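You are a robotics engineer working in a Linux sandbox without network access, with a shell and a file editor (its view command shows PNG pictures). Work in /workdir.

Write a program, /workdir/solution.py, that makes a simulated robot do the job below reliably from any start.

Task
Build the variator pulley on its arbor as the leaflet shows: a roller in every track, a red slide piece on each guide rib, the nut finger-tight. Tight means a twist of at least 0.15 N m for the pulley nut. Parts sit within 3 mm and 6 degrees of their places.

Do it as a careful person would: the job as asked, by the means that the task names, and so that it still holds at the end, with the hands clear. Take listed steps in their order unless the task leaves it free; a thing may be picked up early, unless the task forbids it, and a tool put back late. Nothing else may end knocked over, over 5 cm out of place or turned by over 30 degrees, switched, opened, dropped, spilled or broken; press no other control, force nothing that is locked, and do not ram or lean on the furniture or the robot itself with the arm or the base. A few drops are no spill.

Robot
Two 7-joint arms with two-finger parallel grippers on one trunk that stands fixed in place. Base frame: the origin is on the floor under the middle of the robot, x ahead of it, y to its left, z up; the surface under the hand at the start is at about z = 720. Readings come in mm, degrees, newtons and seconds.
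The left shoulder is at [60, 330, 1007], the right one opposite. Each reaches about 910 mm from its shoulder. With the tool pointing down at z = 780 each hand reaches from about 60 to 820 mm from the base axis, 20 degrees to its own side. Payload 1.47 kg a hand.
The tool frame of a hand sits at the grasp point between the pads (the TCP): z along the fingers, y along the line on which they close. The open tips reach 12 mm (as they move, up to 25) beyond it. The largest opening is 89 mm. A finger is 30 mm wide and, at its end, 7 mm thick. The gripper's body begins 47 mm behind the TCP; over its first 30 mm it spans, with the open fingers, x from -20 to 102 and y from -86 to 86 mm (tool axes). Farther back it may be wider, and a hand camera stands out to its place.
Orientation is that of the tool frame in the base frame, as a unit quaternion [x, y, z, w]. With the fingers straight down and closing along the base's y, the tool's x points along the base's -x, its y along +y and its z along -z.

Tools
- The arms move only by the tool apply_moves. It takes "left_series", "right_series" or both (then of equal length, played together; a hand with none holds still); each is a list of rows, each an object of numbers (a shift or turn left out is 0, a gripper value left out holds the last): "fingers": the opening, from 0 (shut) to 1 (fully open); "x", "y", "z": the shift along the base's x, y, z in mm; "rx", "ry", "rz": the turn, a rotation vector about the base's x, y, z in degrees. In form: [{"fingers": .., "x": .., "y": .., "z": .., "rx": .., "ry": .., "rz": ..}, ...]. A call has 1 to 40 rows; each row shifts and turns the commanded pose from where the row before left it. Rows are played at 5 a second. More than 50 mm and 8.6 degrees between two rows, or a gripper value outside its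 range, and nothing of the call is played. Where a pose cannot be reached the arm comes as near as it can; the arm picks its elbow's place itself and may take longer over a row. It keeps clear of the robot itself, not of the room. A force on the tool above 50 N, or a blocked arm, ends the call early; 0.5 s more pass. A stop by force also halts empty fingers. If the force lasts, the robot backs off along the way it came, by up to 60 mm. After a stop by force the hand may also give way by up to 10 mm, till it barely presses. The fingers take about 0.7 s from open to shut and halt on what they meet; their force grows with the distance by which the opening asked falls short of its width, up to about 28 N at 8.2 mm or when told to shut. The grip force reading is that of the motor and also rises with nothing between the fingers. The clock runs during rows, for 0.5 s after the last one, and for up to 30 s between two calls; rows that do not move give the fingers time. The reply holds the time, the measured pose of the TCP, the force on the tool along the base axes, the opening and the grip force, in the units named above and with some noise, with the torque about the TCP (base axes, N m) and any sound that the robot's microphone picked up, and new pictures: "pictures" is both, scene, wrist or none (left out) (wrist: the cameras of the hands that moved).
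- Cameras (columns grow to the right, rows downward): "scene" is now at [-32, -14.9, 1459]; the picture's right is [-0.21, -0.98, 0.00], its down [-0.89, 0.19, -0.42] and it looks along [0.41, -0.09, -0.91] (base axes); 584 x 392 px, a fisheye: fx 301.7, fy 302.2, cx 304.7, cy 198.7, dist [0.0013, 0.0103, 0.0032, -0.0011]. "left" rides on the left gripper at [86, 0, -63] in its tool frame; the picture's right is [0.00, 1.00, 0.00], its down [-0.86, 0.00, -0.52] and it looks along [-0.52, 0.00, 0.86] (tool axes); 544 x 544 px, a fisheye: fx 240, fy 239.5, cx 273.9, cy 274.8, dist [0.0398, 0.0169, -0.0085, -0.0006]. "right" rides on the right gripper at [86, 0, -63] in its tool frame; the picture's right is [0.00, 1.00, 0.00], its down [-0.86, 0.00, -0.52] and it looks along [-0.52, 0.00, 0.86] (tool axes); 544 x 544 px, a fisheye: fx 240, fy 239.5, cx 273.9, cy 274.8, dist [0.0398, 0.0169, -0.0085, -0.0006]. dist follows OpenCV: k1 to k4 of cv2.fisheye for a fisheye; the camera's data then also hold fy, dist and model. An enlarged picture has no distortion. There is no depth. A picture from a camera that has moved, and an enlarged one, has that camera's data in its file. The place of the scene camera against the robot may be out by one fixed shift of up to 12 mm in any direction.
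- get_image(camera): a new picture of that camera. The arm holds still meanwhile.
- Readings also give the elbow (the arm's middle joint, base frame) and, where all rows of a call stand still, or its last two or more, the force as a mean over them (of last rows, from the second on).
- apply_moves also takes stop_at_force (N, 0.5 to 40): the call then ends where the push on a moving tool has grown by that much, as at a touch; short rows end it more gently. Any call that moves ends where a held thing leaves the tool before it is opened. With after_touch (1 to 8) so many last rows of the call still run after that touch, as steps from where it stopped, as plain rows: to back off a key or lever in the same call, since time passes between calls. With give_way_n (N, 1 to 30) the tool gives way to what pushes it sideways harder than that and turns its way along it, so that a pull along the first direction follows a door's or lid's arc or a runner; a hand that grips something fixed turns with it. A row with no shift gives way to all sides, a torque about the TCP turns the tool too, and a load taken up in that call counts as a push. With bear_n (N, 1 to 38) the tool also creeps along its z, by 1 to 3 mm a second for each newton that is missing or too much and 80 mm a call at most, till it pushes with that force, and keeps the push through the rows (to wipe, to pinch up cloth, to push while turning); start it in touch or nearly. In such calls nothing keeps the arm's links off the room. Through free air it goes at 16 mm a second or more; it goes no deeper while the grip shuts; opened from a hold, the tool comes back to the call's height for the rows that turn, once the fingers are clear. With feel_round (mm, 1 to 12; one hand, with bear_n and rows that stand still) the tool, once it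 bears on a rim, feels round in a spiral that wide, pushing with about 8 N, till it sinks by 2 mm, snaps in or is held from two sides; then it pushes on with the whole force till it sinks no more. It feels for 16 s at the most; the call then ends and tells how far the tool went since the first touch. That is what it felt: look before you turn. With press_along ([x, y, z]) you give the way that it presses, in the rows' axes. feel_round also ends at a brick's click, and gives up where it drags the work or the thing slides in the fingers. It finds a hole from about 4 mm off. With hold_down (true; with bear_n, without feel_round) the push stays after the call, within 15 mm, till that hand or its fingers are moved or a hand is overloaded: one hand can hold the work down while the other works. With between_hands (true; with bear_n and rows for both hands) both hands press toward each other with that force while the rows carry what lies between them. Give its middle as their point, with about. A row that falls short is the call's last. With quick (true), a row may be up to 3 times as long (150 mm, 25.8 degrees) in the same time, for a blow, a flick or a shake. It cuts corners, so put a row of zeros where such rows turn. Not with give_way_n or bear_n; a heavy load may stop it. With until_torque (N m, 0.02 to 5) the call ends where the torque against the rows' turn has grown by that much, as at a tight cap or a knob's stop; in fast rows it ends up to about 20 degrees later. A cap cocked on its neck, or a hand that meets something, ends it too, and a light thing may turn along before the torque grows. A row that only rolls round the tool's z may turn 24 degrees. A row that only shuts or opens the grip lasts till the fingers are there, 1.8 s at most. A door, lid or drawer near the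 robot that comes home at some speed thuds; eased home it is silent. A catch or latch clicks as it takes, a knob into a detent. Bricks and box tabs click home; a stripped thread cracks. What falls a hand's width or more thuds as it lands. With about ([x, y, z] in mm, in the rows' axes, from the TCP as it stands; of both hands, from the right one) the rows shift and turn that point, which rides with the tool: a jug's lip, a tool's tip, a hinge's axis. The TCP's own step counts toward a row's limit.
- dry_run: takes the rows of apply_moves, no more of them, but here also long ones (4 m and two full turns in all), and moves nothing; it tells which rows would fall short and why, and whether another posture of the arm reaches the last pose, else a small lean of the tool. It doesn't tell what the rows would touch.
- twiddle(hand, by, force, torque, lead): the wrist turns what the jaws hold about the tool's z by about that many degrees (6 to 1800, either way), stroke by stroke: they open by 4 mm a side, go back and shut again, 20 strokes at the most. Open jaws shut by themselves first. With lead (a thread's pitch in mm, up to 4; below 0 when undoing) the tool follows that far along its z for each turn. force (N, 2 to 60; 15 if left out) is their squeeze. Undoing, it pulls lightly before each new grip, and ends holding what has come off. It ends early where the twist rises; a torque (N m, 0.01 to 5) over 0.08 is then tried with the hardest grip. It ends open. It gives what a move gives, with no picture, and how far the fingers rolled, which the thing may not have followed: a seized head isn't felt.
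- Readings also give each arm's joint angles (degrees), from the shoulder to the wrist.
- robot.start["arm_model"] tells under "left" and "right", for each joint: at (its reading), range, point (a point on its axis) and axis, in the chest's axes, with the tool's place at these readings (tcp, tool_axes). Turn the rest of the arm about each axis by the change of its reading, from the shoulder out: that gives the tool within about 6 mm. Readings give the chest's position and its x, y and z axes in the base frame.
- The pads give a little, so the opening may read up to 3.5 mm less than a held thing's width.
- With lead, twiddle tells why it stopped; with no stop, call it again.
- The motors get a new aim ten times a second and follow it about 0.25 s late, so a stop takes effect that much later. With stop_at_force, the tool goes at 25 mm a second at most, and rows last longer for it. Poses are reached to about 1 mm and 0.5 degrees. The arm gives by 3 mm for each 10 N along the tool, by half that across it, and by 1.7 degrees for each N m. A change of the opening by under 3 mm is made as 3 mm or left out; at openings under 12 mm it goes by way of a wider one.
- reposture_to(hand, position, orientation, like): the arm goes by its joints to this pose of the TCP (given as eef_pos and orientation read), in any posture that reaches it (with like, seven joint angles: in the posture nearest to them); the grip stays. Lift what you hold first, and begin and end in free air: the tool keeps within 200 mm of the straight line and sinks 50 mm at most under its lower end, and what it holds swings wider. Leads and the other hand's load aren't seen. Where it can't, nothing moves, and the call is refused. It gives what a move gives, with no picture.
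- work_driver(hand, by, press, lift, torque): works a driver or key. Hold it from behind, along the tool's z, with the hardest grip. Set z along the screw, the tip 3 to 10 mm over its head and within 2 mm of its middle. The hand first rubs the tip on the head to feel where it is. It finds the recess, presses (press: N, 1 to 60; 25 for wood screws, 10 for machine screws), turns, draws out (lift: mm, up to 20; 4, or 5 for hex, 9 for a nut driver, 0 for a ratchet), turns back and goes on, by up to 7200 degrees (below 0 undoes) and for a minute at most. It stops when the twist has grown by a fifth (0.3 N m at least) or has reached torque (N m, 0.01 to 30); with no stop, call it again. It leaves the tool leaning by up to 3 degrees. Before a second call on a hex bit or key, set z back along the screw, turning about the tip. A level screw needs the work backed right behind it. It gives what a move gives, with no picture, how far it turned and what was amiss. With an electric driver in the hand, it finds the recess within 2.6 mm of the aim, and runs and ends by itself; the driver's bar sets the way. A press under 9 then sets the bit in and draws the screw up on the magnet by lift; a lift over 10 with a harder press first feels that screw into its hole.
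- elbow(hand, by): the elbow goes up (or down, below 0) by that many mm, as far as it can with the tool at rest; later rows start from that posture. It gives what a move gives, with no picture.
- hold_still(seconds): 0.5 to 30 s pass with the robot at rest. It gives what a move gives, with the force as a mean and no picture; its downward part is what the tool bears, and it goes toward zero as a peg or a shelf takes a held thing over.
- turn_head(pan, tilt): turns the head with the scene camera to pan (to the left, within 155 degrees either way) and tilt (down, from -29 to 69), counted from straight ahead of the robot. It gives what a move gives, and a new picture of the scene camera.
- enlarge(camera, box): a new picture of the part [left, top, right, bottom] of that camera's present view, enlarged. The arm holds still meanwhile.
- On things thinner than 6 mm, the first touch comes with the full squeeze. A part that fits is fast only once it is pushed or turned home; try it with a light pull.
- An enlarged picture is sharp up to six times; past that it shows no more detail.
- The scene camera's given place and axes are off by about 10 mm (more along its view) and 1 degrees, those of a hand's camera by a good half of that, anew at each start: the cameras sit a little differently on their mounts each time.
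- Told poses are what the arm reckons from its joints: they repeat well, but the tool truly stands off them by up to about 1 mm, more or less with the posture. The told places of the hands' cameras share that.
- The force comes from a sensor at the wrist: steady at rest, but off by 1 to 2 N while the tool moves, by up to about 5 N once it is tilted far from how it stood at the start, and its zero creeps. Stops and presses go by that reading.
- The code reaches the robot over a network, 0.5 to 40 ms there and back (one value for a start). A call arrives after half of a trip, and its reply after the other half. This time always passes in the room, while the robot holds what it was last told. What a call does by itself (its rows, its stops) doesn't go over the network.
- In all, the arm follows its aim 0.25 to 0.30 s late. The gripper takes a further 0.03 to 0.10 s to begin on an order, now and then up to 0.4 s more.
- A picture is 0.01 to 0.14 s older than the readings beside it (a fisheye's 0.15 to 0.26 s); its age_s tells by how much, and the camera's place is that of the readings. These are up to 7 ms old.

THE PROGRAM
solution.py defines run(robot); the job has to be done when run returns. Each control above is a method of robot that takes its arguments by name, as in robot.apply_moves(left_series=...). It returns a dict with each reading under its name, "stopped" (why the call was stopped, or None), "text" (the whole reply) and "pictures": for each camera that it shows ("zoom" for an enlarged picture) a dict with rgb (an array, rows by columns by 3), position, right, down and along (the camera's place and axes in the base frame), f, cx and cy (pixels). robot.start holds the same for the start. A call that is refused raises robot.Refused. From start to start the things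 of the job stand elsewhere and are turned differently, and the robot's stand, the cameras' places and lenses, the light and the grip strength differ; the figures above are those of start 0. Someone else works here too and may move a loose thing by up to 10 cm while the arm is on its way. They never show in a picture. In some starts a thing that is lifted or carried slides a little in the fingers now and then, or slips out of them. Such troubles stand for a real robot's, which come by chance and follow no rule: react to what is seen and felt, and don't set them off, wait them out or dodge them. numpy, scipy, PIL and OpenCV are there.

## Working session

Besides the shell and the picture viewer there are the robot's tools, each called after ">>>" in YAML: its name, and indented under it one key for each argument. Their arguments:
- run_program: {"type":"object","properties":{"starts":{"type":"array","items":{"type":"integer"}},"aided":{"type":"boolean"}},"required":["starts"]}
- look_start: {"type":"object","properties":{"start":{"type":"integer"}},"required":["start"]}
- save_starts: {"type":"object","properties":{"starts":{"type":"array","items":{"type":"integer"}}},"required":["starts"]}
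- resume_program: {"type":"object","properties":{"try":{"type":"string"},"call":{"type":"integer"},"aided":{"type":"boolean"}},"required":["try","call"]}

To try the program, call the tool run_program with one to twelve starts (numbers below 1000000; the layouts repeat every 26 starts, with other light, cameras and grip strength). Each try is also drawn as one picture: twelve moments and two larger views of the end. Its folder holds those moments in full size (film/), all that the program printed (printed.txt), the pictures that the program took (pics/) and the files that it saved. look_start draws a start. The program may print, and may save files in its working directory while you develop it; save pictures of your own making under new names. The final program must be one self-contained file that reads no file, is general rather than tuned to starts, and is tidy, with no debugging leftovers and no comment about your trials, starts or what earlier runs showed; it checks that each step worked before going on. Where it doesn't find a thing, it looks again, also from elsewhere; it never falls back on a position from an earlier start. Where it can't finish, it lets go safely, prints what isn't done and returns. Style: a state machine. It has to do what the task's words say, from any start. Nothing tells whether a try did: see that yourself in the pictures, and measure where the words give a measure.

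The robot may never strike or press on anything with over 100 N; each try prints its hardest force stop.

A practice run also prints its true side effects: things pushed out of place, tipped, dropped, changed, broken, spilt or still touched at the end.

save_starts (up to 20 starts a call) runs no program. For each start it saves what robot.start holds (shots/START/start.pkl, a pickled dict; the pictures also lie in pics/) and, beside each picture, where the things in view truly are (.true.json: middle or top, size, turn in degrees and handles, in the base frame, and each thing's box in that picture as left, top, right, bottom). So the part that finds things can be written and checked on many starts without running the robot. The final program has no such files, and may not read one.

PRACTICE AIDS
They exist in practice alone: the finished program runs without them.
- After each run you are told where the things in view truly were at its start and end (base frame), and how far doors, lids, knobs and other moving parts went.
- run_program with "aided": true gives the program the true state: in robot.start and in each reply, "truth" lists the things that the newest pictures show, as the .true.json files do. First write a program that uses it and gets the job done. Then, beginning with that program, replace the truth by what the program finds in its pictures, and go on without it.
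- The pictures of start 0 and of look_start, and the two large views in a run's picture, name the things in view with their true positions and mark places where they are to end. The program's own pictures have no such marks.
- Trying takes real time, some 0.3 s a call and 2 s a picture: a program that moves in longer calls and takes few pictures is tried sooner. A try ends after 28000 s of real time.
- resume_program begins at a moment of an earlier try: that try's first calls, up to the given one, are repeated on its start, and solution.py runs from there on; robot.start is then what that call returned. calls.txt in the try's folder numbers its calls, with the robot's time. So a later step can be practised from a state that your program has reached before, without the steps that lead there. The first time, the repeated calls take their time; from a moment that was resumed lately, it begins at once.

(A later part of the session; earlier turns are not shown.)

>>> run_program:
  starts: [200,201,202,203,204,205,206,207,208,209,210,211]

```text
start 200: the program ran to its end; ended at 1125 s after 666 calls; force stops 0; side effects: none; picture: runs/035_start200/film.png
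truly, at the start (base frame, mm): pulley arbor middle [758.0, -6.0, 769.0], turned -68.0 degrees; pulley washer middle [774.0, -160.0, 737.0], turned -92.0 degrees; pulley washer middle [771.0, -215.0, 737.0], turned -92.0 degrees; steel sleeve middle [770.0, -273.0, 743.0], turned -25.0 degrees; sliding pulley middle [567.0, 270.0, 740.0], turned 23.0 degrees; roller weight middle [600.0, -290.0, 736.0], turned 100.0 degrees; roller weight middle [544.0, -306.0, 728.0], turned 122.0 degrees; roller weight middle [629.0, -316.0, 726.0], turned -61.0 degrees; roller weight middle [581.0, -126.0, 737.0], turned -117.0 degrees; roller weight middle [476.0, -221.0, 728.0], turned -88.0 degrees; roller weight middle [676.0, -139.0, 736.0], turned 101.0 degrees; slide piece middle [716.0, -204.0, 736.0], turned -26.0 degrees; slide piece middle [757.0, -318.0, 726.0], turned 176.0 degrees; slide piece middle [641.0, -134.0, 738.0], turned -27.0 degrees; ramp plate middle [775.0, 224.0, 741.0], turned -80.0 degrees; pulley nut middle [578.0, -162.0, 737.0], turned -95.0 degrees
truly, at the end (base frame, mm): pulley arbor middle [655.0, -13.0, 769.0], turned -74.0 degrees; pulley washer middle [654.0, -14.0, 800.0], turned -179.0 degrees; steel sleeve middle [655.0, -13.0, 778.0], turned 82.0 degrees; sliding pulley middle [655.0, -13.0, 778.0], turned -76.0 degrees; roller weight middle [649.0, 9.0, 779.0], turned 14.0 degrees; roller weight middle [661.0, -36.0, 779.0], turned -166.0 degrees; roller weight middle [633.0, -7.0, 779.0], turned 74.0 degrees; roller weight middle [672.0, 3.0, 779.0], turned -46.0 degrees; roller weight middle [678.0, -20.0, 779.0], turned 74.0 degrees; slide piece middle [644.0, -53.0, 789.0], turned -106.0 degrees; slide piece middle [626.0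, 15.0, 789.0], turned 135.0 degrees; slide piece middle [694.0, -3.0, 789.0], turned 15.0 degrees; ramp plate middle [654.0, -13.0, 793.0], turned -75.0 degrees; pulley nut middle [655.0, -13.0, 807.0], turned 125.0 degrees; plaster flake middle [459.0, 563.0, 721.0], turned -42.0 degrees; cover bolt middle [817.0, -572.0, 916.0], turned 82.0 degrees
built 15

start 201: the program ran to its end; ended at 1077 s after 597 calls; force stops 0; side effects: none; picture: runs/035_start201/film.png
truly, at the start (base frame, mm): pulley arbor middle [633.0, 128.0, 769.0], turned 172.0 degrees; pulley washer middle [735.0, -20.0, 737.0], turned -88.0 degrees; pulley washer middle [737.0, -75.0, 737.0], turned -88.0 degrees; steel sleeve middle [634.0, -65.0, 743.0], turned 6.0 degrees; sliding pulley middle [537.0, 402.0, 740.0], turned -108.0 degrees; roller weight middle [691.0, -74.0, 736.0], turned -71.0 degrees; roller weight middle [499.0, -59.0, 726.0], turned 110.0 degrees; roller weight middle [596.0, -195.0, 728.0], turned -143.0 degrees; roller weight middle [552.0, -113.0, 738.0], turned -58.0 degrees; roller weight middle [590.0, -117.0, 738.0], turned 120.0 degrees; roller weight middle [525.0, -186.0, 728.0], turned -172.0 degrees; slide piece middle [737.0, -118.0, 736.0], turned -102.0 degrees; slide piece middle [723.0, 26.0, 728.0], turned 118.0 degrees; slide piece middle [632.0, -157.0, 736.0], turned -39.0 degrees; ramp plate middle [727.0, 331.0, 741.0], turned -100.0 degrees; pulley nut middle [514.0, -93.0, 734.0], turned -174.0 degrees
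truly, at the end (base frame, mm): pulley arbor middle [633.0, 127.0, 769.0], turned 172.0 degrees; pulley washer middle [633.0, 127.0, 762.0], turned -155.0 degrees; pulley washer middle [633.0, 127.0, 800.0], turned -111.0 degrees; steel sleeve middle [633.0, 127.0, 778.0], turned 46.0 degrees; sliding pulley middle [633.0, 127.0, 778.0], turned -68.0 degrees; roller weight middle [642.0, 105.0, 779.0], turned 22.0 degrees; roller weight middle [656.0, 124.0, 779.0], turned -98.0 degrees; roller weight middle [610.0, 130.0, 779.0], turned -98.0 degrees; roller weight middle [648.0, 145.0, 779.0], turned 142.0 degrees; roller weight middle [624.0, 149.0, 779.0], turned 22.0 degrees; roller weight middle [619.0, 108.0, 779.0], turned 142.0 degrees; slide piece middle [671.0, 143.0, 789.0], turned 22.0 degrees; slide piece middle [627.0, 87.0, 789.0], turned -99.0 degrees; slide piece middle [601.0, 152.0, 789.0], turned 142.0 degrees; ramp plate middle [633.0, 128.0, 793.0], turned 52.0 degrees; pulley nut middle [633.0, 127.0, 807.0], turned 72.0 degrees
built 15

start 202: the program ran to its end; ended at 1107 s after 610 calls; force stops 0; side effects: none; picture: runs/035_start202/film.png
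truly, at the start (base frame, mm): pulley arbor middle [682.0, 16.0, 769.0], turned -70.0 degrees; pulley washer middle [713.0, -140.0, 737.0], turned -96.0 degrees; pulley washer middle [707.0, -195.0, 737.0], turned -96.0 degrees; steel sleeve middle [663.0, -185.0, 743.0], turned -10.0 degrees; sliding pulley middle [585.0, 264.0, 741.0], turned -11.0 degrees; roller weight middle [467.0, -103.0, 728.0], turned 108.0 degrees; roller weight middle [658.0, -238.0, 736.0], turned 159.0 degrees; roller weight middle [567.0, -284.0, 728.0], turned 125.0 degrees; roller weight middle [528.0, -102.0, 738.0], turned 29.0 degrees; roller weight middle [586.0, -166.0, 736.0], turned -123.0 degrees; roller weight middle [692.0, -261.0, 736.0], turned 143.0 degrees; slide piece middle [636.0, -111.0, 736.0], turned -19.0 degrees; slide piece middle [649.0, -292.0, 728.0], turned 119.0 degrees; slide piece middle [559.0, -205.0, 738.0], turned 89.0 degrees; ramp plate middle [783.0, 248.0, 741.0], turned -93.0 degrees; pulley nut middle [733.0, -264.0, 731.0], turned -27.0 degrees
truly, at the end (base frame, mm): pulley arbor middle [663.0, 28.0, 769.0], turned -68.0 degrees; pulley washer middle [663.0, 28.0, 762.0], turned -140.0 degrees; pulley washer middle [663.0, 28.0, 800.0], turned -131.0 degrees; sliding pulley middle [662.0, 29.0, 778.0], turned -70.0 degrees; roller weight middle [685.0, 25.0, 779.0], turned 80.0 degrees; roller weight middle [655.0, 51.0, 779.0], turned 20.0 degrees; roller weight middle [670.0, 7.0, 779.0], turned -160.0 degrees; roller weight middle [639.0, 33.0, 779.0], turned 80.0 degrees; roller weight middle [647.0, 11.0, 779.0], turned -40.0 degrees; roller weight middle [677.0, 47.0, 779.0], turned 140.0 degrees; slide piece middle [632.0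, 55.0, 789.0], turned 139.0 degrees; slide piece middle [655.0, -11.0, 789.0], turned -100.0 degrees; slide piece middle [700.0, 42.0, 789.0], turned 19.0 degrees; ramp plate middle [663.0, 28.0, 793.0], turned 169.0 degrees; pulley nut middle [663.0, 28.0, 807.0], turned -49.0 degrees; plaster flake middle [444.0, 602.0, 721.0], turned -46.0 degrees
built 15

start 203: the program ran to its end; ended at 1170 s after 678 calls; force stops 0; side effects: none; picture: runs/035_start203/film.png
truly, at the start (base frame, mm): pulley arbor middle [708.0, 111.0, 769.0], turned -25.0 degrees; pulley washer middle [767.0, -52.0, 737.0], turned -98.0 degrees; pulley washer middle [759.0, -107.0, 737.0], turned -98.0 degrees; steel sleeve middle [594.0, -78.0, 743.0], turned 22.0 degrees; sliding pulley middle [662.0, 402.0, 739.0], turned 124.0 degrees; roller weight middle [632.0, -88.0, 736.0], turned -170.0 degrees; roller weight middle [547.0, -67.0, 736.0], turned 63.0 degrees; roller weight middle [758.0, -181.0, 736.0], turned -143.0 degrees; roller weight middle [635.0, -204.0, 728.0], turned -14.0 degrees; roller weight middle [614.0, 2.0, 736.0], turned 46.0 degrees; roller weight middle [582.0, -188.0, 728.0], turned -144.0 degrees; slide piece middle [712.0, -91.0, 736.0], turned 99.0 degrees; slide piece middle [538.0, -144.0, 736.0], turned -122.0 degrees; slide piece middle [595.0, -116.0, 738.0], turned 82.0 degrees; ramp plate middle [853.0, 306.0, 741.0], turned -100.0 degrees; pulley nut middle [673.0, -77.0, 734.0], turned -23.0 degrees
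truly, at the end (base frame, mm): pulley arbor middle [697.0, 121.0, 769.0], turned -25.0 degrees; pulley washer middle [697.0, 120.0, 762.0], turned -80.0 degrees; pulley washer middle [697.0, 120.0, 801.0], turned -132.0 degrees; steel sleeve middle [697.0, 121.0, 778.0], turned -57.0 degrees; sliding pulley middle [697.0, 120.0, 778.0], turned 95.0 degrees; roller weight middle [716.0, 134.0, 779.0], turned -55.0 degrees; roller weight middle [699.0, 97.0, 779.0], turned -175.0 degrees; roller weight middle [676.0, 130.0, 779.0], turned -115.0 degrees; roller weight middle [677.0, 107.0, 779.0], turned 125.0 degrees; roller weight middle [695.0, 144.0, 779.0], turned -175.0 degrees; slide piece middle [720.0, 88.0, 789.0], turned -54.0 degrees; slide piece middle [657.0, 117.0, 789.0], turned -175.0 degrees; slide piece middle [714.0, 157.0, 789.0], turned 64.0 degrees; ramp plate middle [698.0, 120.0, 793.0], turned -25.0 degrees; pulley nut middle [697.0, 121.0, 808.0], turned -54.0 degrees; cover bolt middle [773.0, -467.0, 916.0], turned 77.0 degrees
built 15

start 204: the program ran to its end; ended at 1113 s after 605 calls; force stops 0; side effects: none; picture: runs/035_start204/film.png
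truly, at the start (base frame, mm): pulley arbor middle [660.0, 133.0, 769.0], turned -79.0 degrees; pulley washer middle [749.0, -7.0, 737.0], turned -82.0 degrees; pulley washer middle [757.0, -62.0, 737.0], turned -82.0 degrees; steel sleeve middle [703.0, -55.0, 743.0], turned 49.0 degrees; sliding pulley middle [503.0, 301.0, 751.0], turned -29.0 degrees; roller weight middle [623.0, 5.0, 736.0], turned 97.0 degrees; roller weight middle [635.0, -107.0, 736.0], turned -72.0 degrees; roller weight middle [665.0, -95.0, 736.0], turned -149.0 degrees; roller weight middle [667.0, -19.0, 736.0], turned -140.0 degrees; roller weight middle [523.0, -114.0, 726.0], turned 32.0 degrees; roller weight middle [533.0, -58.0, 736.0], turned -173.0 degrees; slide piece middle [581.0, -188.0, 728.0], turned 3.0 degrees; slide piece middle [802.0, -153.0, 728.0], turned -18.0 degrees; slide piece middle [752.0, -120.0, 736.0], turned -148.0 degrees; ramp plate middle [645.0, 352.0, 741.0], turned -87.0 degrees; pulley nut middle [662.0, -179.0, 726.0], turned 151.0 degrees
truly, at the end (base frame, mm): pulley arbor middle [658.0, 134.0, 769.0], turned -79.0 degrees; pulley washer middle [658.0, 134.0, 800.0], turned -171.0 degrees; steel sleeve middle [658.0, 134.0, 778.0], turned 2.0 degrees; sliding pulley middle [658.0, 134.0, 778.0], turned -79.0 degrees; roller weight middle [640.0, 118.0, 779.0], turned 131.0 degrees; roller weight middle [636.0, 142.0, 779.0], turned 71.0 degrees; roller weight middle [653.0, 157.0, 779.0], turned 11.0 degrees; roller weight middle [676.0, 149.0, 779.0], turned 131.0 degrees; roller weight middle [680.0, 126.0, 779.0], turned -111.0 degrees; roller weight middle [663.0, 111.0, 779.0], turned 11.0 degrees; slide piece middle [697.0,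 141.0, 789.0], turned 11.0 degrees; slide piece middle [631.0, 164.0, 789.0], turned 132.0 degrees; slide piece middle [645.0, 95.0, 789.0], turned -110.0 degrees; ramp plate middle [658.0, 134.0, 793.0], turned 160.0 degrees; pulley nut middle [658.0, 134.0, 807.0], turned 66.0 degrees; pulley board middle [581.0, 349.0, 728.0], turned -87.0 degrees
built 15

start 205: the program ran to its end; ended at 1253 s after 688 calls; force stops 0; side effects: none; picture: runs/035_start205/film.png
truly, at the start (base frame, mm): pulley arbor middle [664.0, 178.0, 769.0], turned -13.0 degrees; pulley washer middle [701.0, 4.0, 737.0], turned -90.0 degrees; pulley washer middle [701.0, -51.0, 737.0], turned -90.0 degrees; steel sleeve middle [605.0, -40.0, 743.0], turned -72.0 degrees; sliding pulley middle [464.0, 425.0, 739.0], turned 94.0 degrees; roller weight middle [747.0, -97.0, 726.0], turned 140.0 degrees; roller weight middle [600.0, -88.0, 736.0], turned 75.0 degrees; roller weight middle [662.0, -62.0, 736.0], turned 4.0 degrees; roller weight middle [586.0, 79.0, 728.0], turned -98.0 degrees; roller weight middle [506.0, -184.0, 728.0], turned -148.0 degrees; roller weight middle [489.0, 65.0, 728.0], turned -22.0 degrees; slide piece middle [452.0, -23.0, 725.0], turned 171.0 degrees; slide piece middle [664.0, -106.0, 736.0], turned 157.0 degrees; slide piece middle [467.0, -79.0, 728.0], turned -15.0 degrees; ramp plate middle [663.0, 372.0, 741.0], turned -95.0 degrees; pulley nut middle [532.0, 46.0, 731.0], turned 50.0 degrees
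truly, at the end (base frame, mm): pulley arbor middle [664.0, 178.0, 769.0], turned -13.0 degrees; pulley washer middle [664.0, 178.0, 800.0], turned -163.0 degrees; pulley washer middle [665.0, 178.0, 762.0], turned -131.0 degrees; steel sleeve middle [665.0, 178.0, 778.0], turned -79.0 degrees; sliding pulley middle [665.0, 178.0, 778.0], turned -11.0 degrees; roller weight middle [672.0, 155.0, 779.0], turned 19.0 degrees; roller weight middle [642.0, 182.0, 779.0], turned 79.0 degrees; roller weight middle [657.0, 200.0, 779.0], turned 19.0 degrees; roller weight middle [649.0, 160.0, 779.0], turned -41.0 degrees; roller weight middle [688.0, 173.0, 779.0], turned -101.0 degrees; roller weight middle [681.0, 195.0, 779.0], turned 139.0 degrees; slide piece middle [626.0, 165.0, 789.0], turned -161.0 degrees; slide piece middle [673.0, 218.0, 789.0], turned 79.0 degrees; slide piece middle [695.0, 150.0, 789.0], turned -41.0 degrees; ramp plate middle [664.0, 178.0, 793.0], turned -133.0 degrees; pulley nut middle [664.0, 178.0, 807.0], turned -52.0 degrees
built 15

start 206: the program ran to its end; ended at 1554 s after 885 calls; force stops 0; side effects: none; picture: runs/035_start206/film.png
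truly, at the start (base frame, mm): pulley arbor middle [615.0, 209.0, 769.0], turned 116.0 degrees; pulley washer middle [755.0, 66.0, 737.0], turned -81.0 degrees; pulley washer middle [764.0, 11.0, 737.0], turned -81.0 degrees; steel sleeve middle [621.0, 95.0, 730.0], turned -168.0 degrees; sliding pulley middle [479.0, 428.0, 751.0], turned 100.0 degrees; roller weight middle [680.0, -86.0, 736.0], turned 26.0 degrees; roller weight middle [552.0, -4.0, 736.0], turned -82.0 degrees; roller weight middle [715.0, 83.0, 736.0], turned 10.0 degrees; roller weight middle [472.0, -80.0, 728.0], turned -75.0 degrees; roller weight middle [790.0, -31.0, 736.0], turned -57.0 degrees; roller weight middle [667.0, -4.0, 736.0], turned 30.0 degrees; slide piece middle [706.0, 14.0, 736.0], turned -67.0 degrees; slide piece middle [582.0, -78.0, 738.0], turned -130.0 degrees; slide piece middle [514.0, 68.0, 728.0], turned -18.0 degrees; ramp plate middle [612.0, 413.0, 741.0], turned -74.0 degrees; pulley nut middle [679.0, -41.0, 734.0], turned 120.0 degrees
truly, at the end (base frame, mm): pulley arbor middle [615.0, 210.0, 769.0], turned 116.0 degrees; pulley washer middle [616.0, 210.0, 800.0], turned -36.0 degrees; pulley washer middle [615.0, 209.0, 762.0], turned -23.0 degrees; steel sleeve middle [615.0, 210.0, 778.0], turned -9.0 degrees; sliding pulley middle [615.0, 210.0, 778.0], turned 117.0 degrees; roller weight middle [626.0, 189.0, 779.0], turned -153.0 degrees; roller weight middle [628.0, 230.0, 779.0], turned 147.0 degrees; roller weight middle [605.0, 231.0, 779.0], turned 27.0 degrees; roller weight middle [592.0, 211.0, 779.0], turned -93.0 degrees; roller weight middle [603.0, 190.0, 779.0], turned 147.0 degrees; slide piece middle [649.0, 188.0, 789.0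], turned -34.0 degrees; slide piece middle [618.0, 251.0, 789.0], turned 87.0 degrees; slide piece middle [579.0, 192.0, 789.0], turned -154.0 degrees; ramp plate middle [615.0, 210.0, 793.0], turned -125.0 degrees; pulley nut middle [615.0, 210.0, 807.0], turned 16.0 degrees; pulley board middle [548.0, 394.0, 728.0], turned -74.0 degrees
built 15

start 207: the program ran to its end; ended at 1090 s after 601 calls; force stops 0; side effects: none; picture: runs/035_start207/film.png
truly, at the start (base frame, mm): pulley arbor middle [635.0, 96.0, 769.0], turned -30.0 degrees; pulley washer middle [712.0, -61.0, 737.0], turned -91.0 degrees; pulley washer middle [712.0, -116.0, 737.0], turned -91.0 degrees; steel sleeve middle [709.0, -199.0, 743.0], turned 70.0 degrees; sliding pulley middle [523.0, 320.0, 751.0], turned 68.0 degrees; roller weight middle [548.0, -233.0, 726.0], turned -169.0 degrees; roller weight middle [675.0, -253.0, 728.0], turned -178.0 degrees; roller weight middle [600.0, -203.0, 736.0], turned -103.0 degrees; roller weight middle [620.0, -130.0, 736.0], turned 135.0 degrees; roller weight middle [475.0, -213.0, 728.0], turned 176.0 degrees; roller weight middle [478.0, -56.0, 728.0], turned 167.0 degrees; slide piece middle [711.0, -155.0, 736.0], turned -145.0 degrees; slide piece middle [519.0, -60.0, 738.0], turned 136.0 degrees; slide piece middle [670.0, -98.0, 736.0], turned 120.0 degrees; ramp plate middle [649.0, 352.0, 741.0], turned -79.0 degrees; pulley nut middle [477.0, -114.0, 731.0], turned 120.0 degrees
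truly, at the end (base frame, mm): pulley arbor middle [634.0, 96.0, 769.0], turned -30.0 degrees; pulley washer middle [635.0, 96.0, 762.0], turned -113.0 degrees; pulley washer middle [634.0, 96.0, 800.0], turned -128.0 degrees; steel sleeve middle [634.0, 97.0, 778.0], turned 53.0 degrees; sliding pulley middle [634.0, 96.0, 778.0], turned 90.0 degrees; roller weight middle [654.0, 108.0, 779.0], turned 120.0 degrees; roller weight middle [634.0, 73.0, 779.0], turned -180.0 degrees; roller weight middle [633.0, 120.0, 779.0], turned 0.0 degrees; roller weight middle [613.0, 108.0, 779.0], turned 60.0 degrees; roller weight middle [654.0, 84.0, 779.0], turned 60.0 degrees; roller weight middle [614.0, 85.0, 779.0], turned -60.0 degrees; slide piece middle [653.0, 131.0, 789.0], turned 61.0 degrees; slide piece middle [654.0, 62.0, 789.0], turned -59.0 degrees; slide piece middle [594.0, 96.0, 789.0], turned 180.0 degrees; ramp plate middle [634.0, 97.0, 793.0], turned -30.0 degrees; pulley nut middle [634.0, 96.0, 807.0], turned 111.0 degrees
built 15

start 208: the program ran to its end; ended at 1281 s after 721 calls; force stops 0; side effects: none; picture: runs/035_start208/film.png
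truly, at the start (base frame, mm): pulley arbor middle [721.0, -94.0, 769.0], turned 95.0 degrees; pulley washer middle [784.0, -261.0, 737.0], turned -102.0 degrees; pulley washer middle [773.0, -315.0, 737.0], turned -102.0 degrees; steel sleeve middle [639.0, -229.0, 745.0], turned 80.0 degrees; sliding pulley middle [663.0, 201.0, 746.0], turned -115.0 degrees; roller weight middle [597.0, -271.0, 738.0], turned 170.0 degrees; roller weight middle [540.0, -379.0, 728.0], turned -126.0 degrees; roller weight middle [602.0, -302.0, 736.0], turned -102.0 degrees; roller weight middle [687.0, -353.0, 736.0], turned 104.0 degrees; roller weight middle [558.0, -274.0, 736.0], turned -108.0 degrees; roller weight middle [680.0, -271.0, 736.0], turned 159.0 degrees; slide piece middle [768.0, -201.0, 725.0], turned 79.0 degrees; slide piece middle [730.0, -335.0, 736.0], turned 113.0 degrees; slide piece middle [739.0, -373.0, 736.0], turned 65.0 degrees; ramp plate middle [814.0, 148.0, 741.0], turned -80.0 degrees; pulley nut middle [788.0, -397.0, 732.0], turned 69.0 degrees
truly, at the end (base frame, mm): pulley arbor middle [691.0, -102.0, 769.0], turned 94.0 degrees; pulley washer middle [691.0, -102.0, 800.0], turned -146.0 degrees; pulley washer middle [692.0, -101.0, 762.0], turned 65.0 degrees; steel sleeve middle [691.0, -101.0, 778.0], turned -92.0 degrees; sliding pulley middle [691.0, -101.0, 778.0], turned 93.0 degrees; roller weight middle [692.0, -124.0, 779.0], turned -177.0 degrees; roller weight middle [690.0, -78.0, 779.0], turned -177.0 degrees; roller weight middle [712.0, -112.0, 779.0], turned 63.0 degrees; roller weight middle [671.0, -114.0, 779.0], turned 123.0 degrees; roller weight middle [670.0, -90.0, 779.0], turned -117.0 degrees; roller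 weight middle [711.0, -88.0, 779.0], turned -57.0 degrees; slide piece middle [651.0, -103.0, 789.0], turned -177.0 degrees; slide piece middle [709.0, -65.0, 789.0], turned 63.0 degrees; slide piece middle [713.0, -135.0, 789.0], turned -57.0 degrees; ramp plate middle [691.0, -101.0, 793.0], turned -147.0 degrees; pulley nut middle [691.0, -102.0, 807.0], turned 54.0 degrees
built 15

start 209: the program ran to its end; ended at 1588 s after 807 calls; force stops 0; side effects: none; picture: runs/035_start209/film.png
truly, at the start (base frame, mm): pulley arbor middle [655.0, 135.0, 769.0], turned -116.0 degrees; pulley washer middle [757.0, -34.0, 737.0], turned -96.0 degrees; pulley washer middle [751.0, -89.0, 737.0], turned -96.0 degrees; steel sleeve middle [544.0, -168.0, 735.0], turned -66.0 degrees; sliding pulley middle [595.0, 342.0, 749.0], turned 54.0 degrees; roller weight middle [754.0, 0.0, 736.0], turned 100.0 degrees; roller weight middle [507.0, -59.0, 726.0], turned 156.0 degrees; roller weight middle [679.0, 0.0, 736.0], turned -137.0 degrees; roller weight middle [556.0, -84.0, 737.0], turned 126.0 degrees; roller weight middle [624.0, -120.0, 736.0], turned -18.0 degrees; roller weight middle [623.0, 12.0, 736.0], turned 152.0 degrees; slide piece middle [758.0, -195.0, 725.0], turned -11.0 degrees; slide piece middle [710.0, -155.0, 736.0], turned -23.0 degrees; slide piece middle [651.0, -70.0, 736.0], turned 158.0 degrees; ramp plate middle [751.0, 348.0, 741.0], turned -93.0 degrees; pulley nut middle [694.0, -85.0, 734.0], turned 31.0 degrees
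truly, at the end (base frame, mm): pulley arbor middle [655.0, 135.0, 769.0], turned -116.0 degrees; pulley washer middle [656.0, 135.0, 800.0], turned -150.0 degrees; pulley washer middle [656.0, 135.0, 762.0], turned -98.0 degrees; steel sleeve middle [655.0, 135.0, 778.0], turned -47.0 degrees; sliding pulley middle [655.0, 135.0, 778.0], turned 5.0 degrees; roller weight middle [665.0, 156.0, 779.0], turned -25.0 degrees; roller weight middle [668.0, 115.0, 779.0], turned 35.0 degrees; roller weight middle [642.0, 154.0, 779.0], turned -145.0 degrees; roller weight middle [678.0, 137.0, 779.0], turned 95.0 degrees; roller weight middle [645.0, 113.0, 779.0], turned -25.0 degrees; roller weight middle [631.0, 133.0, 779.0], turned -85.0 degrees; slide piece middle [621.0, 112.0, 789.0], turned -145.0 degrees; slide piece middle [652.0, 175.0, 789.0], turned 96.0 degrees; slide piece middle [691.0, 118.0, 789.0], turned -24.0 degrees; ramp plate middle [656.0, 134.0, 793.0], turned 5.0 degrees; pulley nut middle [655.0, 135.0, 807.0], turned -97.0 degrees
built 15

start 210: the program ran to its end; ended at 1003 s after 597 calls; force stops 0; side effects: none; picture: runs/035_start210/film.png
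truly, at the start (base frame, mm): pulley arbor middle [675.0, -136.0, 769.0], turned -14.0 degrees; pulley washer middle [783.0, -295.0, 737.0], turned -101.0 degrees; pulley washer middle [773.0, -349.0, 737.0], turned -101.0 degrees; steel sleeve middle [584.0, -252.0, 745.0], turned -165.0 degrees; sliding pulley middle [715.0, 130.0, 751.0], turned 58.0 degrees; roller weight middle [747.0, -419.0, 736.0], turned 6.0 degrees; roller weight middle [558.0, -214.0, 728.0], turned -71.0 degrees; roller weight middle [714.0, -317.0, 736.0], turned 36.0 degrees; roller weight middle [632.0, -427.0, 728.0], turned 157.0 degrees; roller weight middle [672.0, -248.0, 736.0], turned 159.0 degrees; roller weight middle [524.0, -281.0, 728.0], turned -64.0 degrees; slide piece middle [526.0, -333.0, 728.0], turned -62.0 degrees; slide piece middle [712.0, -256.0, 736.0], turned -91.0 degrees; slide piece middle [608.0, -309.0, 733.0], turned 84.0 degrees; ramp plate middle [836.0, 43.0, 741.0], turned -105.0 degrees; pulley nut middle [720.0, -385.0, 734.0], turned -101.0 degrees
truly, at the end (base frame, mm): pulley arbor middle [675.0, -136.0, 769.0], turned -14.0 degrees; pulley washer middle [675.0, -137.0, 762.0], turned 77.0 degrees; pulley washer middle [674.0, -137.0, 800.0], turned -177.0 degrees; steel sleeve middle [675.0, -137.0, 778.0], turned 18.0 degrees; sliding pulley middle [675.0, -136.0, 778.0], turned -17.0 degrees; roller weight middle [669.0, -114.0, 779.0], turned -167.0 degrees; roller weight middle [698.0, -144.0, 779.0], turned -105.0 degrees; roller weight middle [658.0, -152.0, 779.0], turned 133.0 degrees; roller weight middle [680.0, -159.0, 779.0], turned -167.0 degrees; roller weight middle [653.0, -129.0, 779.0], turned -107.0 degrees;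 roller weight middle [692.0, -120.0, 779.0], turned -47.0 degrees; slide piece middle [702.0, -166.0, 789.0], turned -47.0 degrees; slide piece middle [687.0, -98.0, 789.0], turned 73.0 degrees; slide piece middle [635.0, -145.0, 789.0], turned -167.0 degrees; ramp plate middle [674.0, -136.0, 793.0], turned -138.0 degrees; pulley nut middle [675.0, -136.0, 807.0], turned -174.0 degrees
built 15

start 211: the program ran to its end; ended at 1209 s after 681 calls; force stops 0; side effects: none; picture: runs/035_start211/film.png
truly, at the start (base frame, mm): pulley arbor middle [669.0, 101.0, 769.0], turned -82.0 degrees; pulley washer middle [785.0, -51.0, 737.0], turned -84.0 degrees; pulley washer middle [791.0, -106.0, 737.0], turned -84.0 degrees; steel sleeve middle [671.0, -147.0, 743.0], turned 83.0 degrees; sliding pulley middle [562.0, 286.0, 748.0], turned 90.0 degrees; roller weight middle [795.0, 8.0, 726.0], turned -87.0 degrees; roller weight middle [618.0, -156.0, 736.0], turned -66.0 degrees; roller weight middle [642.0, -109.0, 736.0], turned -84.0 degrees; roller weight middle [623.0, -228.0, 726.0], turned 112.0 degrees; roller weight middle [748.0, -103.0, 736.0], turned -137.0 degrees; roller weight middle [599.0, -40.0, 736.0], turned -172.0 degrees; slide piece middle [743.0, -138.0, 736.0], turned 110.0 degrees; slide piece middle [552.0, -81.0, 725.0], turned 24.0 degrees; slide piece middle [833.0, -170.0, 728.0], turned -6.0 degrees; ramp plate middle [726.0, 292.0, 741.0], turned -103.0 degrees; pulley nut middle [562.0, -128.0, 732.0], turned -127.0 degrees
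truly, at the end (base frame, mm): pulley arbor middle [669.0, 101.0, 769.0], turned -82.0 degrees; pulley washer middle [669.0, 101.0, 762.0], turned -38.0 degrees; pulley washer middle [670.0, 100.0, 800.0], turned -55.0 degrees; steel sleeve middle [669.0, 101.0, 778.0], turned 153.0 degrees; sliding pulley middle [669.0, 101.0, 778.0], turned 156.0 degrees; roller weight middle [666.0, 124.0, 779.0], turned -174.0 degrees; roller weight middle [688.0, 114.0, 779.0], turned -54.0 degrees; roller weight middle [690.0, 91.0, 779.0], turned 66.0 degrees; roller weight middle [648.0, 111.0, 779.0], turned -114.0 degrees; roller weight middle [650.0, 88.0, 779.0], turned -54.0 degrees; slide piece middle [709.0, 105.0, 789.0], turned 8.0 degrees; slide piece middle [645.0, 133.0, 789.0], turned 126.0 degrees; slide piece middle [653.0, 64.0, 789.0], turned -114.0 degrees; ramp plate middle [669.0, 101.0, 793.0], turned 158.0 degrees; pulley nut middle [669.0, 101.0, 807.0], turned -61.0 degrees; plaster flake middle [362.0, 615.0, 721.0], turned -34.0 degrees
built 15
```

```bash
cd /workdir; dev/sm 035; cp -r dev/src dev/src_035
```

```text
035_start200 WITHDRAW None call 664 clock 1119.8 real 1700
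    45 seat 0 draw_arbor: stopped in row 22 (right hand): the held thing left the tool
035_start201 WITHDRAW None call 595 clock 1071.0 real 1647
035_start202 WITHDRAW None call 608 clock 1100.0 real 1768
035_start203 WITHDRAW None call 676 clock 1164.4 real 1764
    146 seat 3 pick: the fingers stand 0.0 mm apart instead of 13
035_start204 WITHDRAW None call 603 clock 1106.5 real 1717
    362 seat 9 pick: the fingers stand 0.0 mm apart instead of 13
035_start205 WITHDRAW None call 686 clock 1245.6 real 1943
    85 seat 1 pick: the fingers stand 0.0 mm apart instead of 20
035_start206 WITHDRAW None call 883 clock 1548.4 real 2384
    243 seat 2 aim: stopped in row 8 (left hand): the held thing left the tool
    332 seat 4 insert: the roller does not go in
    438 seat 5 set_down:  (right hand): the held thing left the tool
    642 seat 11 aim:  (left hand): the held thing left the tool
035_start207 WITHDRAW None call 599 clock 1082.8 real 1704
035_start208 WITHDRAW None call 719 clock 1276.7 real 1991
    292 seat 6 aim: stopped in row 4 (right hand): the held thing left the tool
035_start209 WITHDRAW None call 805 clock 1583.3 real 2428
    500 seat 11 set_down:  (left hand): the held thing left the tool
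035_start210 WITHDRAW None call 595 clock 998.5 real 1569
035_start211 WITHDRAW None call 679 clock 1204.9 real 1835
```

View /workdir/runs/035_start206/film.png

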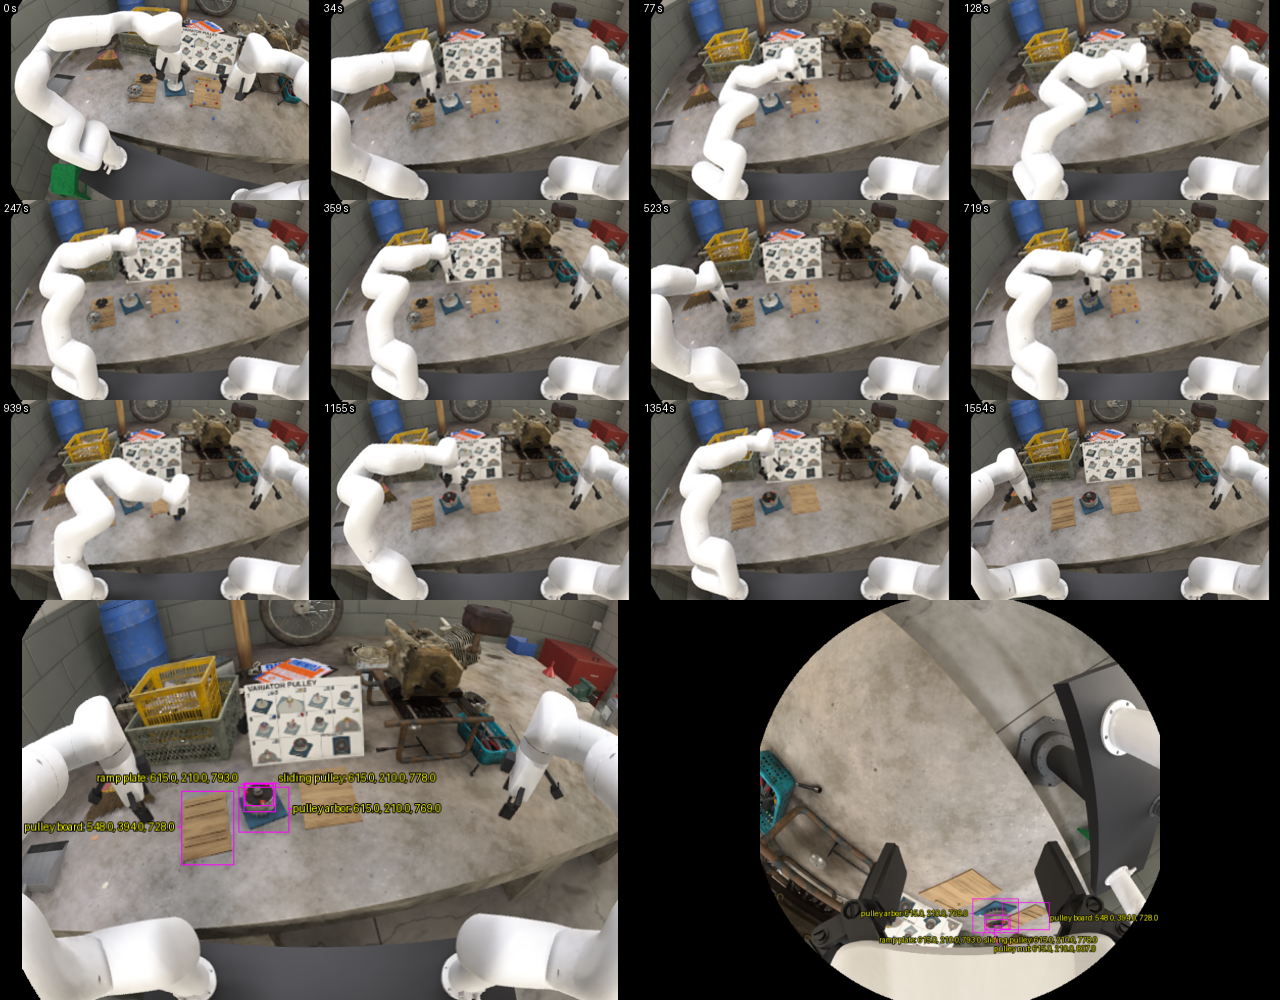

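```bash
cd /workdir; dev/lg 035_start206 312 410 | cut -c1-190 | head -60; dev/mv 035_start206 332 352 | cut -c1-170
```

```text
 v79
track arbor [614.9 209.6 720.5] tilt 0.0 yaw 115.5 d[-0.07 0.24 -0.29] r[-0.0 -0.0 -0.0] score 0.55
track sliding pulley [614.6 210.3 763.1] tilt 0.1 yaw -154.6 d[0.06 -0.16 0.05] r[-0.2 -0.1 -0.1] score 0.65
sight roller [601.8 190.8 778.7] tilt 90.5 yaw -124.0 d[-0.13 -0.05 -0.45] r[0.6 0.6 -4.0] score 0.69
== PLAN roller 4 call 314 clock 627.8 v80 v81
locate roller [679. -88. 734.] [679.4 -86.1 736.0] tilt 89.5 yaw -60.0 score 0.83
plan left roller w 13 seat pick [674.8 -77.6 762.4] spin 117 lean 20@-62 put [626.1 186.3 813.3] spin 115 lean 0@-155 part in tool [ 0. -0. 28.15]
== PICK roller 4 call 320 clock 635.5
== AIM roller 4 call 326 clock 648.3 v82
track arbor [614.7 209.3 720.6] tilt 0.0 yaw 115.6 d[-0.21 0.34 0.19] r[0.0 0.0 0.0] score 0.64
track sliding pulley [614.5 209.8 763.3] tilt 0.3 yaw -154.6 d[0.00 0.20 0.02] r[-0.2 0.0 -0.0] score 0.64 v83
in hand roller d [-0.39 -0. -0.45] r [ -1.88 -27.51 -1.73] score 0.43
track arbor [614.7 209.3 720.8] tilt 0.2 yaw 115.5 d[-0.06 -0.04 0.17] r[0.1 0.1 -0.0] score 0.58
track sliding pulley [614.9 209.6 763.3] tilt 0.4 yaw -154.4 d[-0.11 0.32 -0.13] r[0.6 0.5 0.2] score 0.56
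put True [625.2 188.8 814.2] spin 113 lean 3@-80
== INSERT roller 4 call 332 clock 654.5
!! insert: the roller does not go in
== RECOVER roller 4 call 369 clock 694.6
put True [625.2 188.8 814.2] spin 113 lean 3@-80
== AIM roller 4 call 371 clock 697.3 v84
track arbor [615.0 209.5 720.5] tilt 0.1 yaw 115.6 d[0.07 -0.34 -0.36] r[0.0 -0.1 0.1] score 0.59
track sliding pulley [615.0 209.7 763.0] tilt 0.1 yaw -152.5 d[0.11 -0.09 0.03] r[-0.2 -0.4 1.8] score 0.39 v85
in hand roller d [ 0.47 0.02 -0.48] r [ -0.92 -19.45 -0.19] score 0.34
track arbor [615.1 209.5 720.4] tilt 0.1 yaw 115.6 d[-0.02 -0.03 -0.04] r[0.0 -0.0 -0.0] score 0.55
track sliding pulley [615.1 209.7 763.1] tilt 0.1 yaw -149.0 d[-0.02 0.07 0.18] r[0.1 0.2 0.1] score 0.61
put True [628.6 185.9 813.0] spin -62 lean 4@101
== AIM roller 4 call 373 clock 697.3 v86
track arbor [615.9 210.4 720.2] tilt 0.3 yaw 115.5 d[0.43 -1.19 -0.20] r[-0.2 -0.2 -0.1] score 0.42
track sliding pulley [615.8 210.5 763.0] tilt 0.2 yaw -149.2 d[0.01 -0.04 0.01] r[0.2 -0.1 -0.1] score 0.57 v87
in hand roller d [ 0.33 -0.08 -0.11] r [-1.65 -2.59 -0.22] score 0.27
track arbor [615.9 210.3 720.1] tilt 0.3 yaw 115.6 d[-0.01 0.06 -0.10] r[-0.2 -0.2 0.0] score 0.43
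track sliding pulley [615.7 210.5 763.0] tilt 0.2 yaw -149.1 d[-0.02 -0.04 0.14] r[-0.1 -0.0 0.0] score 0.57
put True [630.1 183.6 812.8] spin -62 lean 11@106
== INSERT roller 4 call 377 clock 703.6
== CHECK roller 4 call 410 clock 739.6
333 656.1 left {rows=2,sum=[-0.8,2.5,-51.5,-3.1,-0.6,-1.9],f=[]} -> [625.8,188.0,827.8] [0.5,-0.1,-0.8] [0.01,0.06,0.02] 13.3 28.1
334 657.7 left {rows=1,sum=[-0.2,0.2,-7.8,0.0,0.0,-0.0],f=[]} -> [625.5,189.1,820.1] [0.5,0.2,-0.7] [-0.02,0.06,0.02] 13.3 27.6
335 659.3 left {saf=3,rows=4,sum=[-0.1,-0.1,-7.5,0.0,0.0,-0.0],f=[]} -> [626.0,188.5,815.8] [0.2,0.5,0.6] [0.01,0.07,0.01] 13.3 28.3 stopped in row 4 (left hand)=the forc
336 660.0 left {rows=1,sum=[-0.0,-0.0,8.0,0.0,0.0,0.0],f=[]} -> [625.3,188.6,823.6] [0.3,0.0,-1.2] [-0.01,0.01,0.01] 13.3 28.0
337 660.8 left {rows=1,sum=[-0.0,0.1,-3.9,0.0,0.1,-0.0],f=[]} -> [625.3,188.6,819.5] [0.2,-0.1,-0.8] [0.02,0.0,0.02] 13.3 27.6
338 662.4 left {saf=3,rows=4,sum=[-0.0,0.1,-7.0,0.0,0.0,-0.0],f=[]} -> [626.0,188.3,815.8] [0.2,0.7,0.4] [-0.03,0.06,0.01] 13.3 27.8 stopped in row 4 (left hand)=the forc
339 663.1 left {rows=1,sum=[-0.0,0.0,8.0,0.0,0.0,0.0],f=[]} -> [625.2,188.5,823.9] [0.4,-0.3,-0.7] [0.04,0.03,0.01] 13.3 28.3
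340 663.9 left {rows=1,sum=[0.6,0.3,-4.0,0.1,0.1,-0.0],f=[]} -> [626.6,189.6,819.5] [0.6,-0.3,-0.8] [0.04,0.07,0.02] 13.3 28.1
341 665.4 left {saf=3,rows=4,sum=[-0.2,-0.2,-7.0,0.0,-0.1,-0.0],f=[]} -> [626.0,188.6,815.8] [-0.1,0.6,0.9] [0.0,0.01,0.01] 13.3 28.0 stopped in row 4 (left hand)=the for
342 666.3 left {rows=2,sum=[-0.1,-0.1,8.0,0.0,0.0,0.0],f=[]} -> [625.3,189.6,822.9] [0.6,0.1,-0.7] [-0.02,0.07,0.01] 13.3 27.7
343 667.1 left {rows=1,sum=[-0.9,-0.7,-3.7,0.0,-0.1,-0.0],f=[]} -> [624.1,188.4,819.2] [0.0,0.4,-1.0] [-0.06,0.0,0.01] 13.3 27.7
344 668.7 left {saf=3,rows=4,sum=[0.2,0.0,-6.9,0.0,-0.0,-0.0],f=[]} -> [624.9,187.7,815.8] [-0.1,0.6,0.5] [-0.03,0.0,0.02] 13.3 28.0 stopped in row 4 (left hand)=the forc
345 669.6 left {rows=2,sum=[0.1,0.0,8.0,0.0,0.0,0.0],f=[]} -> [624.1,188.8,823.4] [0.1,0.1,-0.7] [0.0,-0.01,0.01] 13.3 28.3
346 670.4 left {rows=1,sum=[1.0,-0.4,-3.9,0.0,0.1,-0.0],f=[]} -> [625.4,187.7,819.3] [0.2,-0.1,-0.8] [0.01,0.01,0.01] 13.3 28.0
347 672.0 left {saf=3,rows=4,sum=[0.0,0.2,-6.9,0.0,0.0,-0.0],f=[]} -> [625.9,187.6,815.8] [-0.1,0.6,0.2] [-0.02,0.01,0.02] 13.3 27.7 stopped in row 4 (left hand)=the forc
348 672.7 left {rows=1,sum=[0.0,0.1,8.0,0.0,0.0,0.0],f=[]} -> [625.5,188.0,822.8] [0.4,0.3,-1.0] [-0.05,0.04,0.02] 13.3 28.5
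349 673.4 left {rows=1,sum=[-0.5,1.2,-3.7,0.0,0.0,-0.0],f=[]} -> [625.6,189.5,820.3] [0.1,0.4,-0.6] [-0.04,0.0,0.02] 13.3 28.0
350 675.1 left {saf=3,rows=4,sum=[-0.2,-0.1,-7.2,0.0,0.0,-0.0],f=[]} -> [625.7,188.5,815.8] [0.6,0.6,0.6] [-0.02,0.11,0.01] 13.3 27.5 stopped in row 4 (left hand)=the for
351 675.8 left {rows=1,sum=[-0.1,-0.0,8.0,0.0,0.0,0.0],f=[]} -> [625.0,189.2,823.0] [0.6,0.1,-1.0] [-0.02,0.07,0.01] 13.3 27.6
352 676.5 left {rows=1,sum=[0.2,-0.5,-3.8,0.0,0.0,1.5],f=[]} -> [624.9,188.7,819.0] [0.3,0.4,-0.7] [-0.05,0.03,0.01] 13.3 27.9
```

```bash
cd /workdir; dev/lg 035_start209 485 680 | cut -c1-260 | head -40
```

```text
== PLAN slide piece 11 call 487 clock 709.4 v95 v96
locate slide piece [444. 7. 732.] [444.2 7.3 724.9] tilt 90.0 yaw -159.4 score 0.98
plan left slide piece w 13 STAGE pick [443.2 27.8 747.3] spin -87 lean 60@-87 put [459.0 6.3 755.5] spin 0 lean 13@-180 part in tool [-9.08 0. 28.98]
== PICK slide piece 11 call 494 clock 719.2
== SET_DOWN slide piece 11 call 500 clock 737.8
!! set_down: the left arm could not change its posture: stopped (left hand): the held thing left the tool; the commanded pose is now the measured one
== RECOVER slide piece 11 call 501 clock 739.2 v97
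== PLAN slide piece 11 call 505 clock 745.4 v98 v99 v100 v101
track arbor [655.3 135.9 719.5] tilt 0.1 yaw -116.3 d[0.03 -0.28 -0.09] r[-0.0 0.1 -0.1] score 0.47
track sliding pulley [655.0 135.6 762.2] tilt 0.2 yaw -27.0 d[-0.01 -0.04 -0.10] r[-0.0 0.1 0.1] score 0.66 v102 v103
track arbor [655.1 135.7 719.4] tilt 0.0 yaw -116.3 d[0.25 -0.06 -0.03] r[-0.0 0.0 0.0] score 0.48
track sliding pulley [654.8 135.4 762.1] tilt 0.1 yaw -27.1 d[-0.04 -0.05 -0.07] r[-0.0 -0.0 -0.1] score 0.54 v104 v105 v106 v107 v108 v109 v110 v111
locate nut [589. 147. 732.] [586.4 153.3 722.0] tilt 89.8 yaw 64.1 score 0.29 v112 v113 v114 v115 v116 v117
locate slide piece [632. 201. 745.] [625.8 216.9 723.8] tilt 89.3 yaw 63.7 score 0.33 v118 v119 v120 v121 v122 v123 v124 v125
locate slide piece [417. 216. 732.] [416.9 217.2 727.8] tilt 0.2 yaw 98.5 score 0.98
plan left slide piece w 13 seat pick [416.9 217.1 753.3] spin 98 lean 0@68 put [620.8 113.3 815.5] spin -147 lean 0@143 part in tool [-0. 0. 25.55]
== PICK slide piece 11 call 589 clock 1097.4
== AIM slide piece 11 call 595 clock 1110.4 v126
track arbor [655.0 135.9 719.3] tilt 0.2 yaw -116.4 d[-0.08 -0.18 -0.16] r[0.1 0.1 -0.1] score 0.45
track sliding pulley [654.8 135.4 762.0] tilt 0.1 yaw -27.0 d[0.23 -0.07 0.04] r[-0.2 0.1 0.2] score 0.59 v127
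in hand slide piece d [-0.21 0.18 0.32] r [ 0.36 -0.55 0.71] score 0.46
track arbor [655.0 135.9 719.2] tilt 0.1 yaw -116.4 d[-0.05 0.01 -0.04] r[0.1 0.1 0.0] score 0.46
track sliding pulley [654.8 135.5 762.1] tilt 0.1 yaw -27.1 d[-0.12 0.07 0.08] r[0.1 -0.1 -0.0] score 0.60
put True [621.6 113.7 815.4] spin -146 lean 1@-178
== INSERT slide piece 11 call 599 clock 1117.1
== CHECK slide piece 11 call 605 clock 1127.1 v128 v129
track arbor [655.0 135.8 719.3] tilt 0.1 yaw -116.3 d[0.17 0.07 0.08] r[-0.1 0.0 0.1] score 0.53
track sliding pulley [654.6 135.5 762.0] tilt 0.1 yaw -25.3 d[-0.32 -0.05 -0.11] r[0.1 -0.1 1.6] score 0.65
sight slide piece [621.0 112.5 787.9] tilt 1.1 yaw -144.8 d[0.06 -0.29 0.04] r[-0.5 -0.9 0.5] score 0.67
== PLAN ramp plate 12 call 612 clock 1134.5 v130 v131
locate ramp plate [747. 356. 739.] [750.1 349.0 735.0] tilt 0.3 yaw -3.0 score 0.89
plan left ramp plate w 36 seat pick [750.1 348.8 762.0] spin 12 lean 0@82 put [654.9 135.5 814.2] spin 110 lean 0@146 part in tool [ 0. 0. 27.04]
== PICK ramp plate 12 call 618 clock 1141.7
== AIM ramp plate 12 call 624 clock 1156.0 v132
track arbor [656.0 135.7 718.9] tilt 0.1 yaw -116.2 d[-0.37 0.95 -0.40] r[0.1 -0.0 0.2] score 0.51
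track sliding pulley [655.2 135.3 762.0] tilt 0.4 yaw -25.3 d[-0.19 -0.28 0.37] r[-0.2 -0.3 -0.1] score 0.70 v133
in hand ramp plate d [-0.38 0.19 -0.21] r [-0.05 -0.14 0.17] score 0.53
track arbor [655.3 135.6 719.0] tilt 0.1 yaw -116.3 d[0.37 -0.59 0.07] r[0.1 0.1 -0.2] score 0.49
track sliding pulley [655.1 135.2 761.9] tilt 0.5 yaw -25.3 d[0.56 0.36 -0.14] r[-0.1 -0.1 0.2] score 0.63
```

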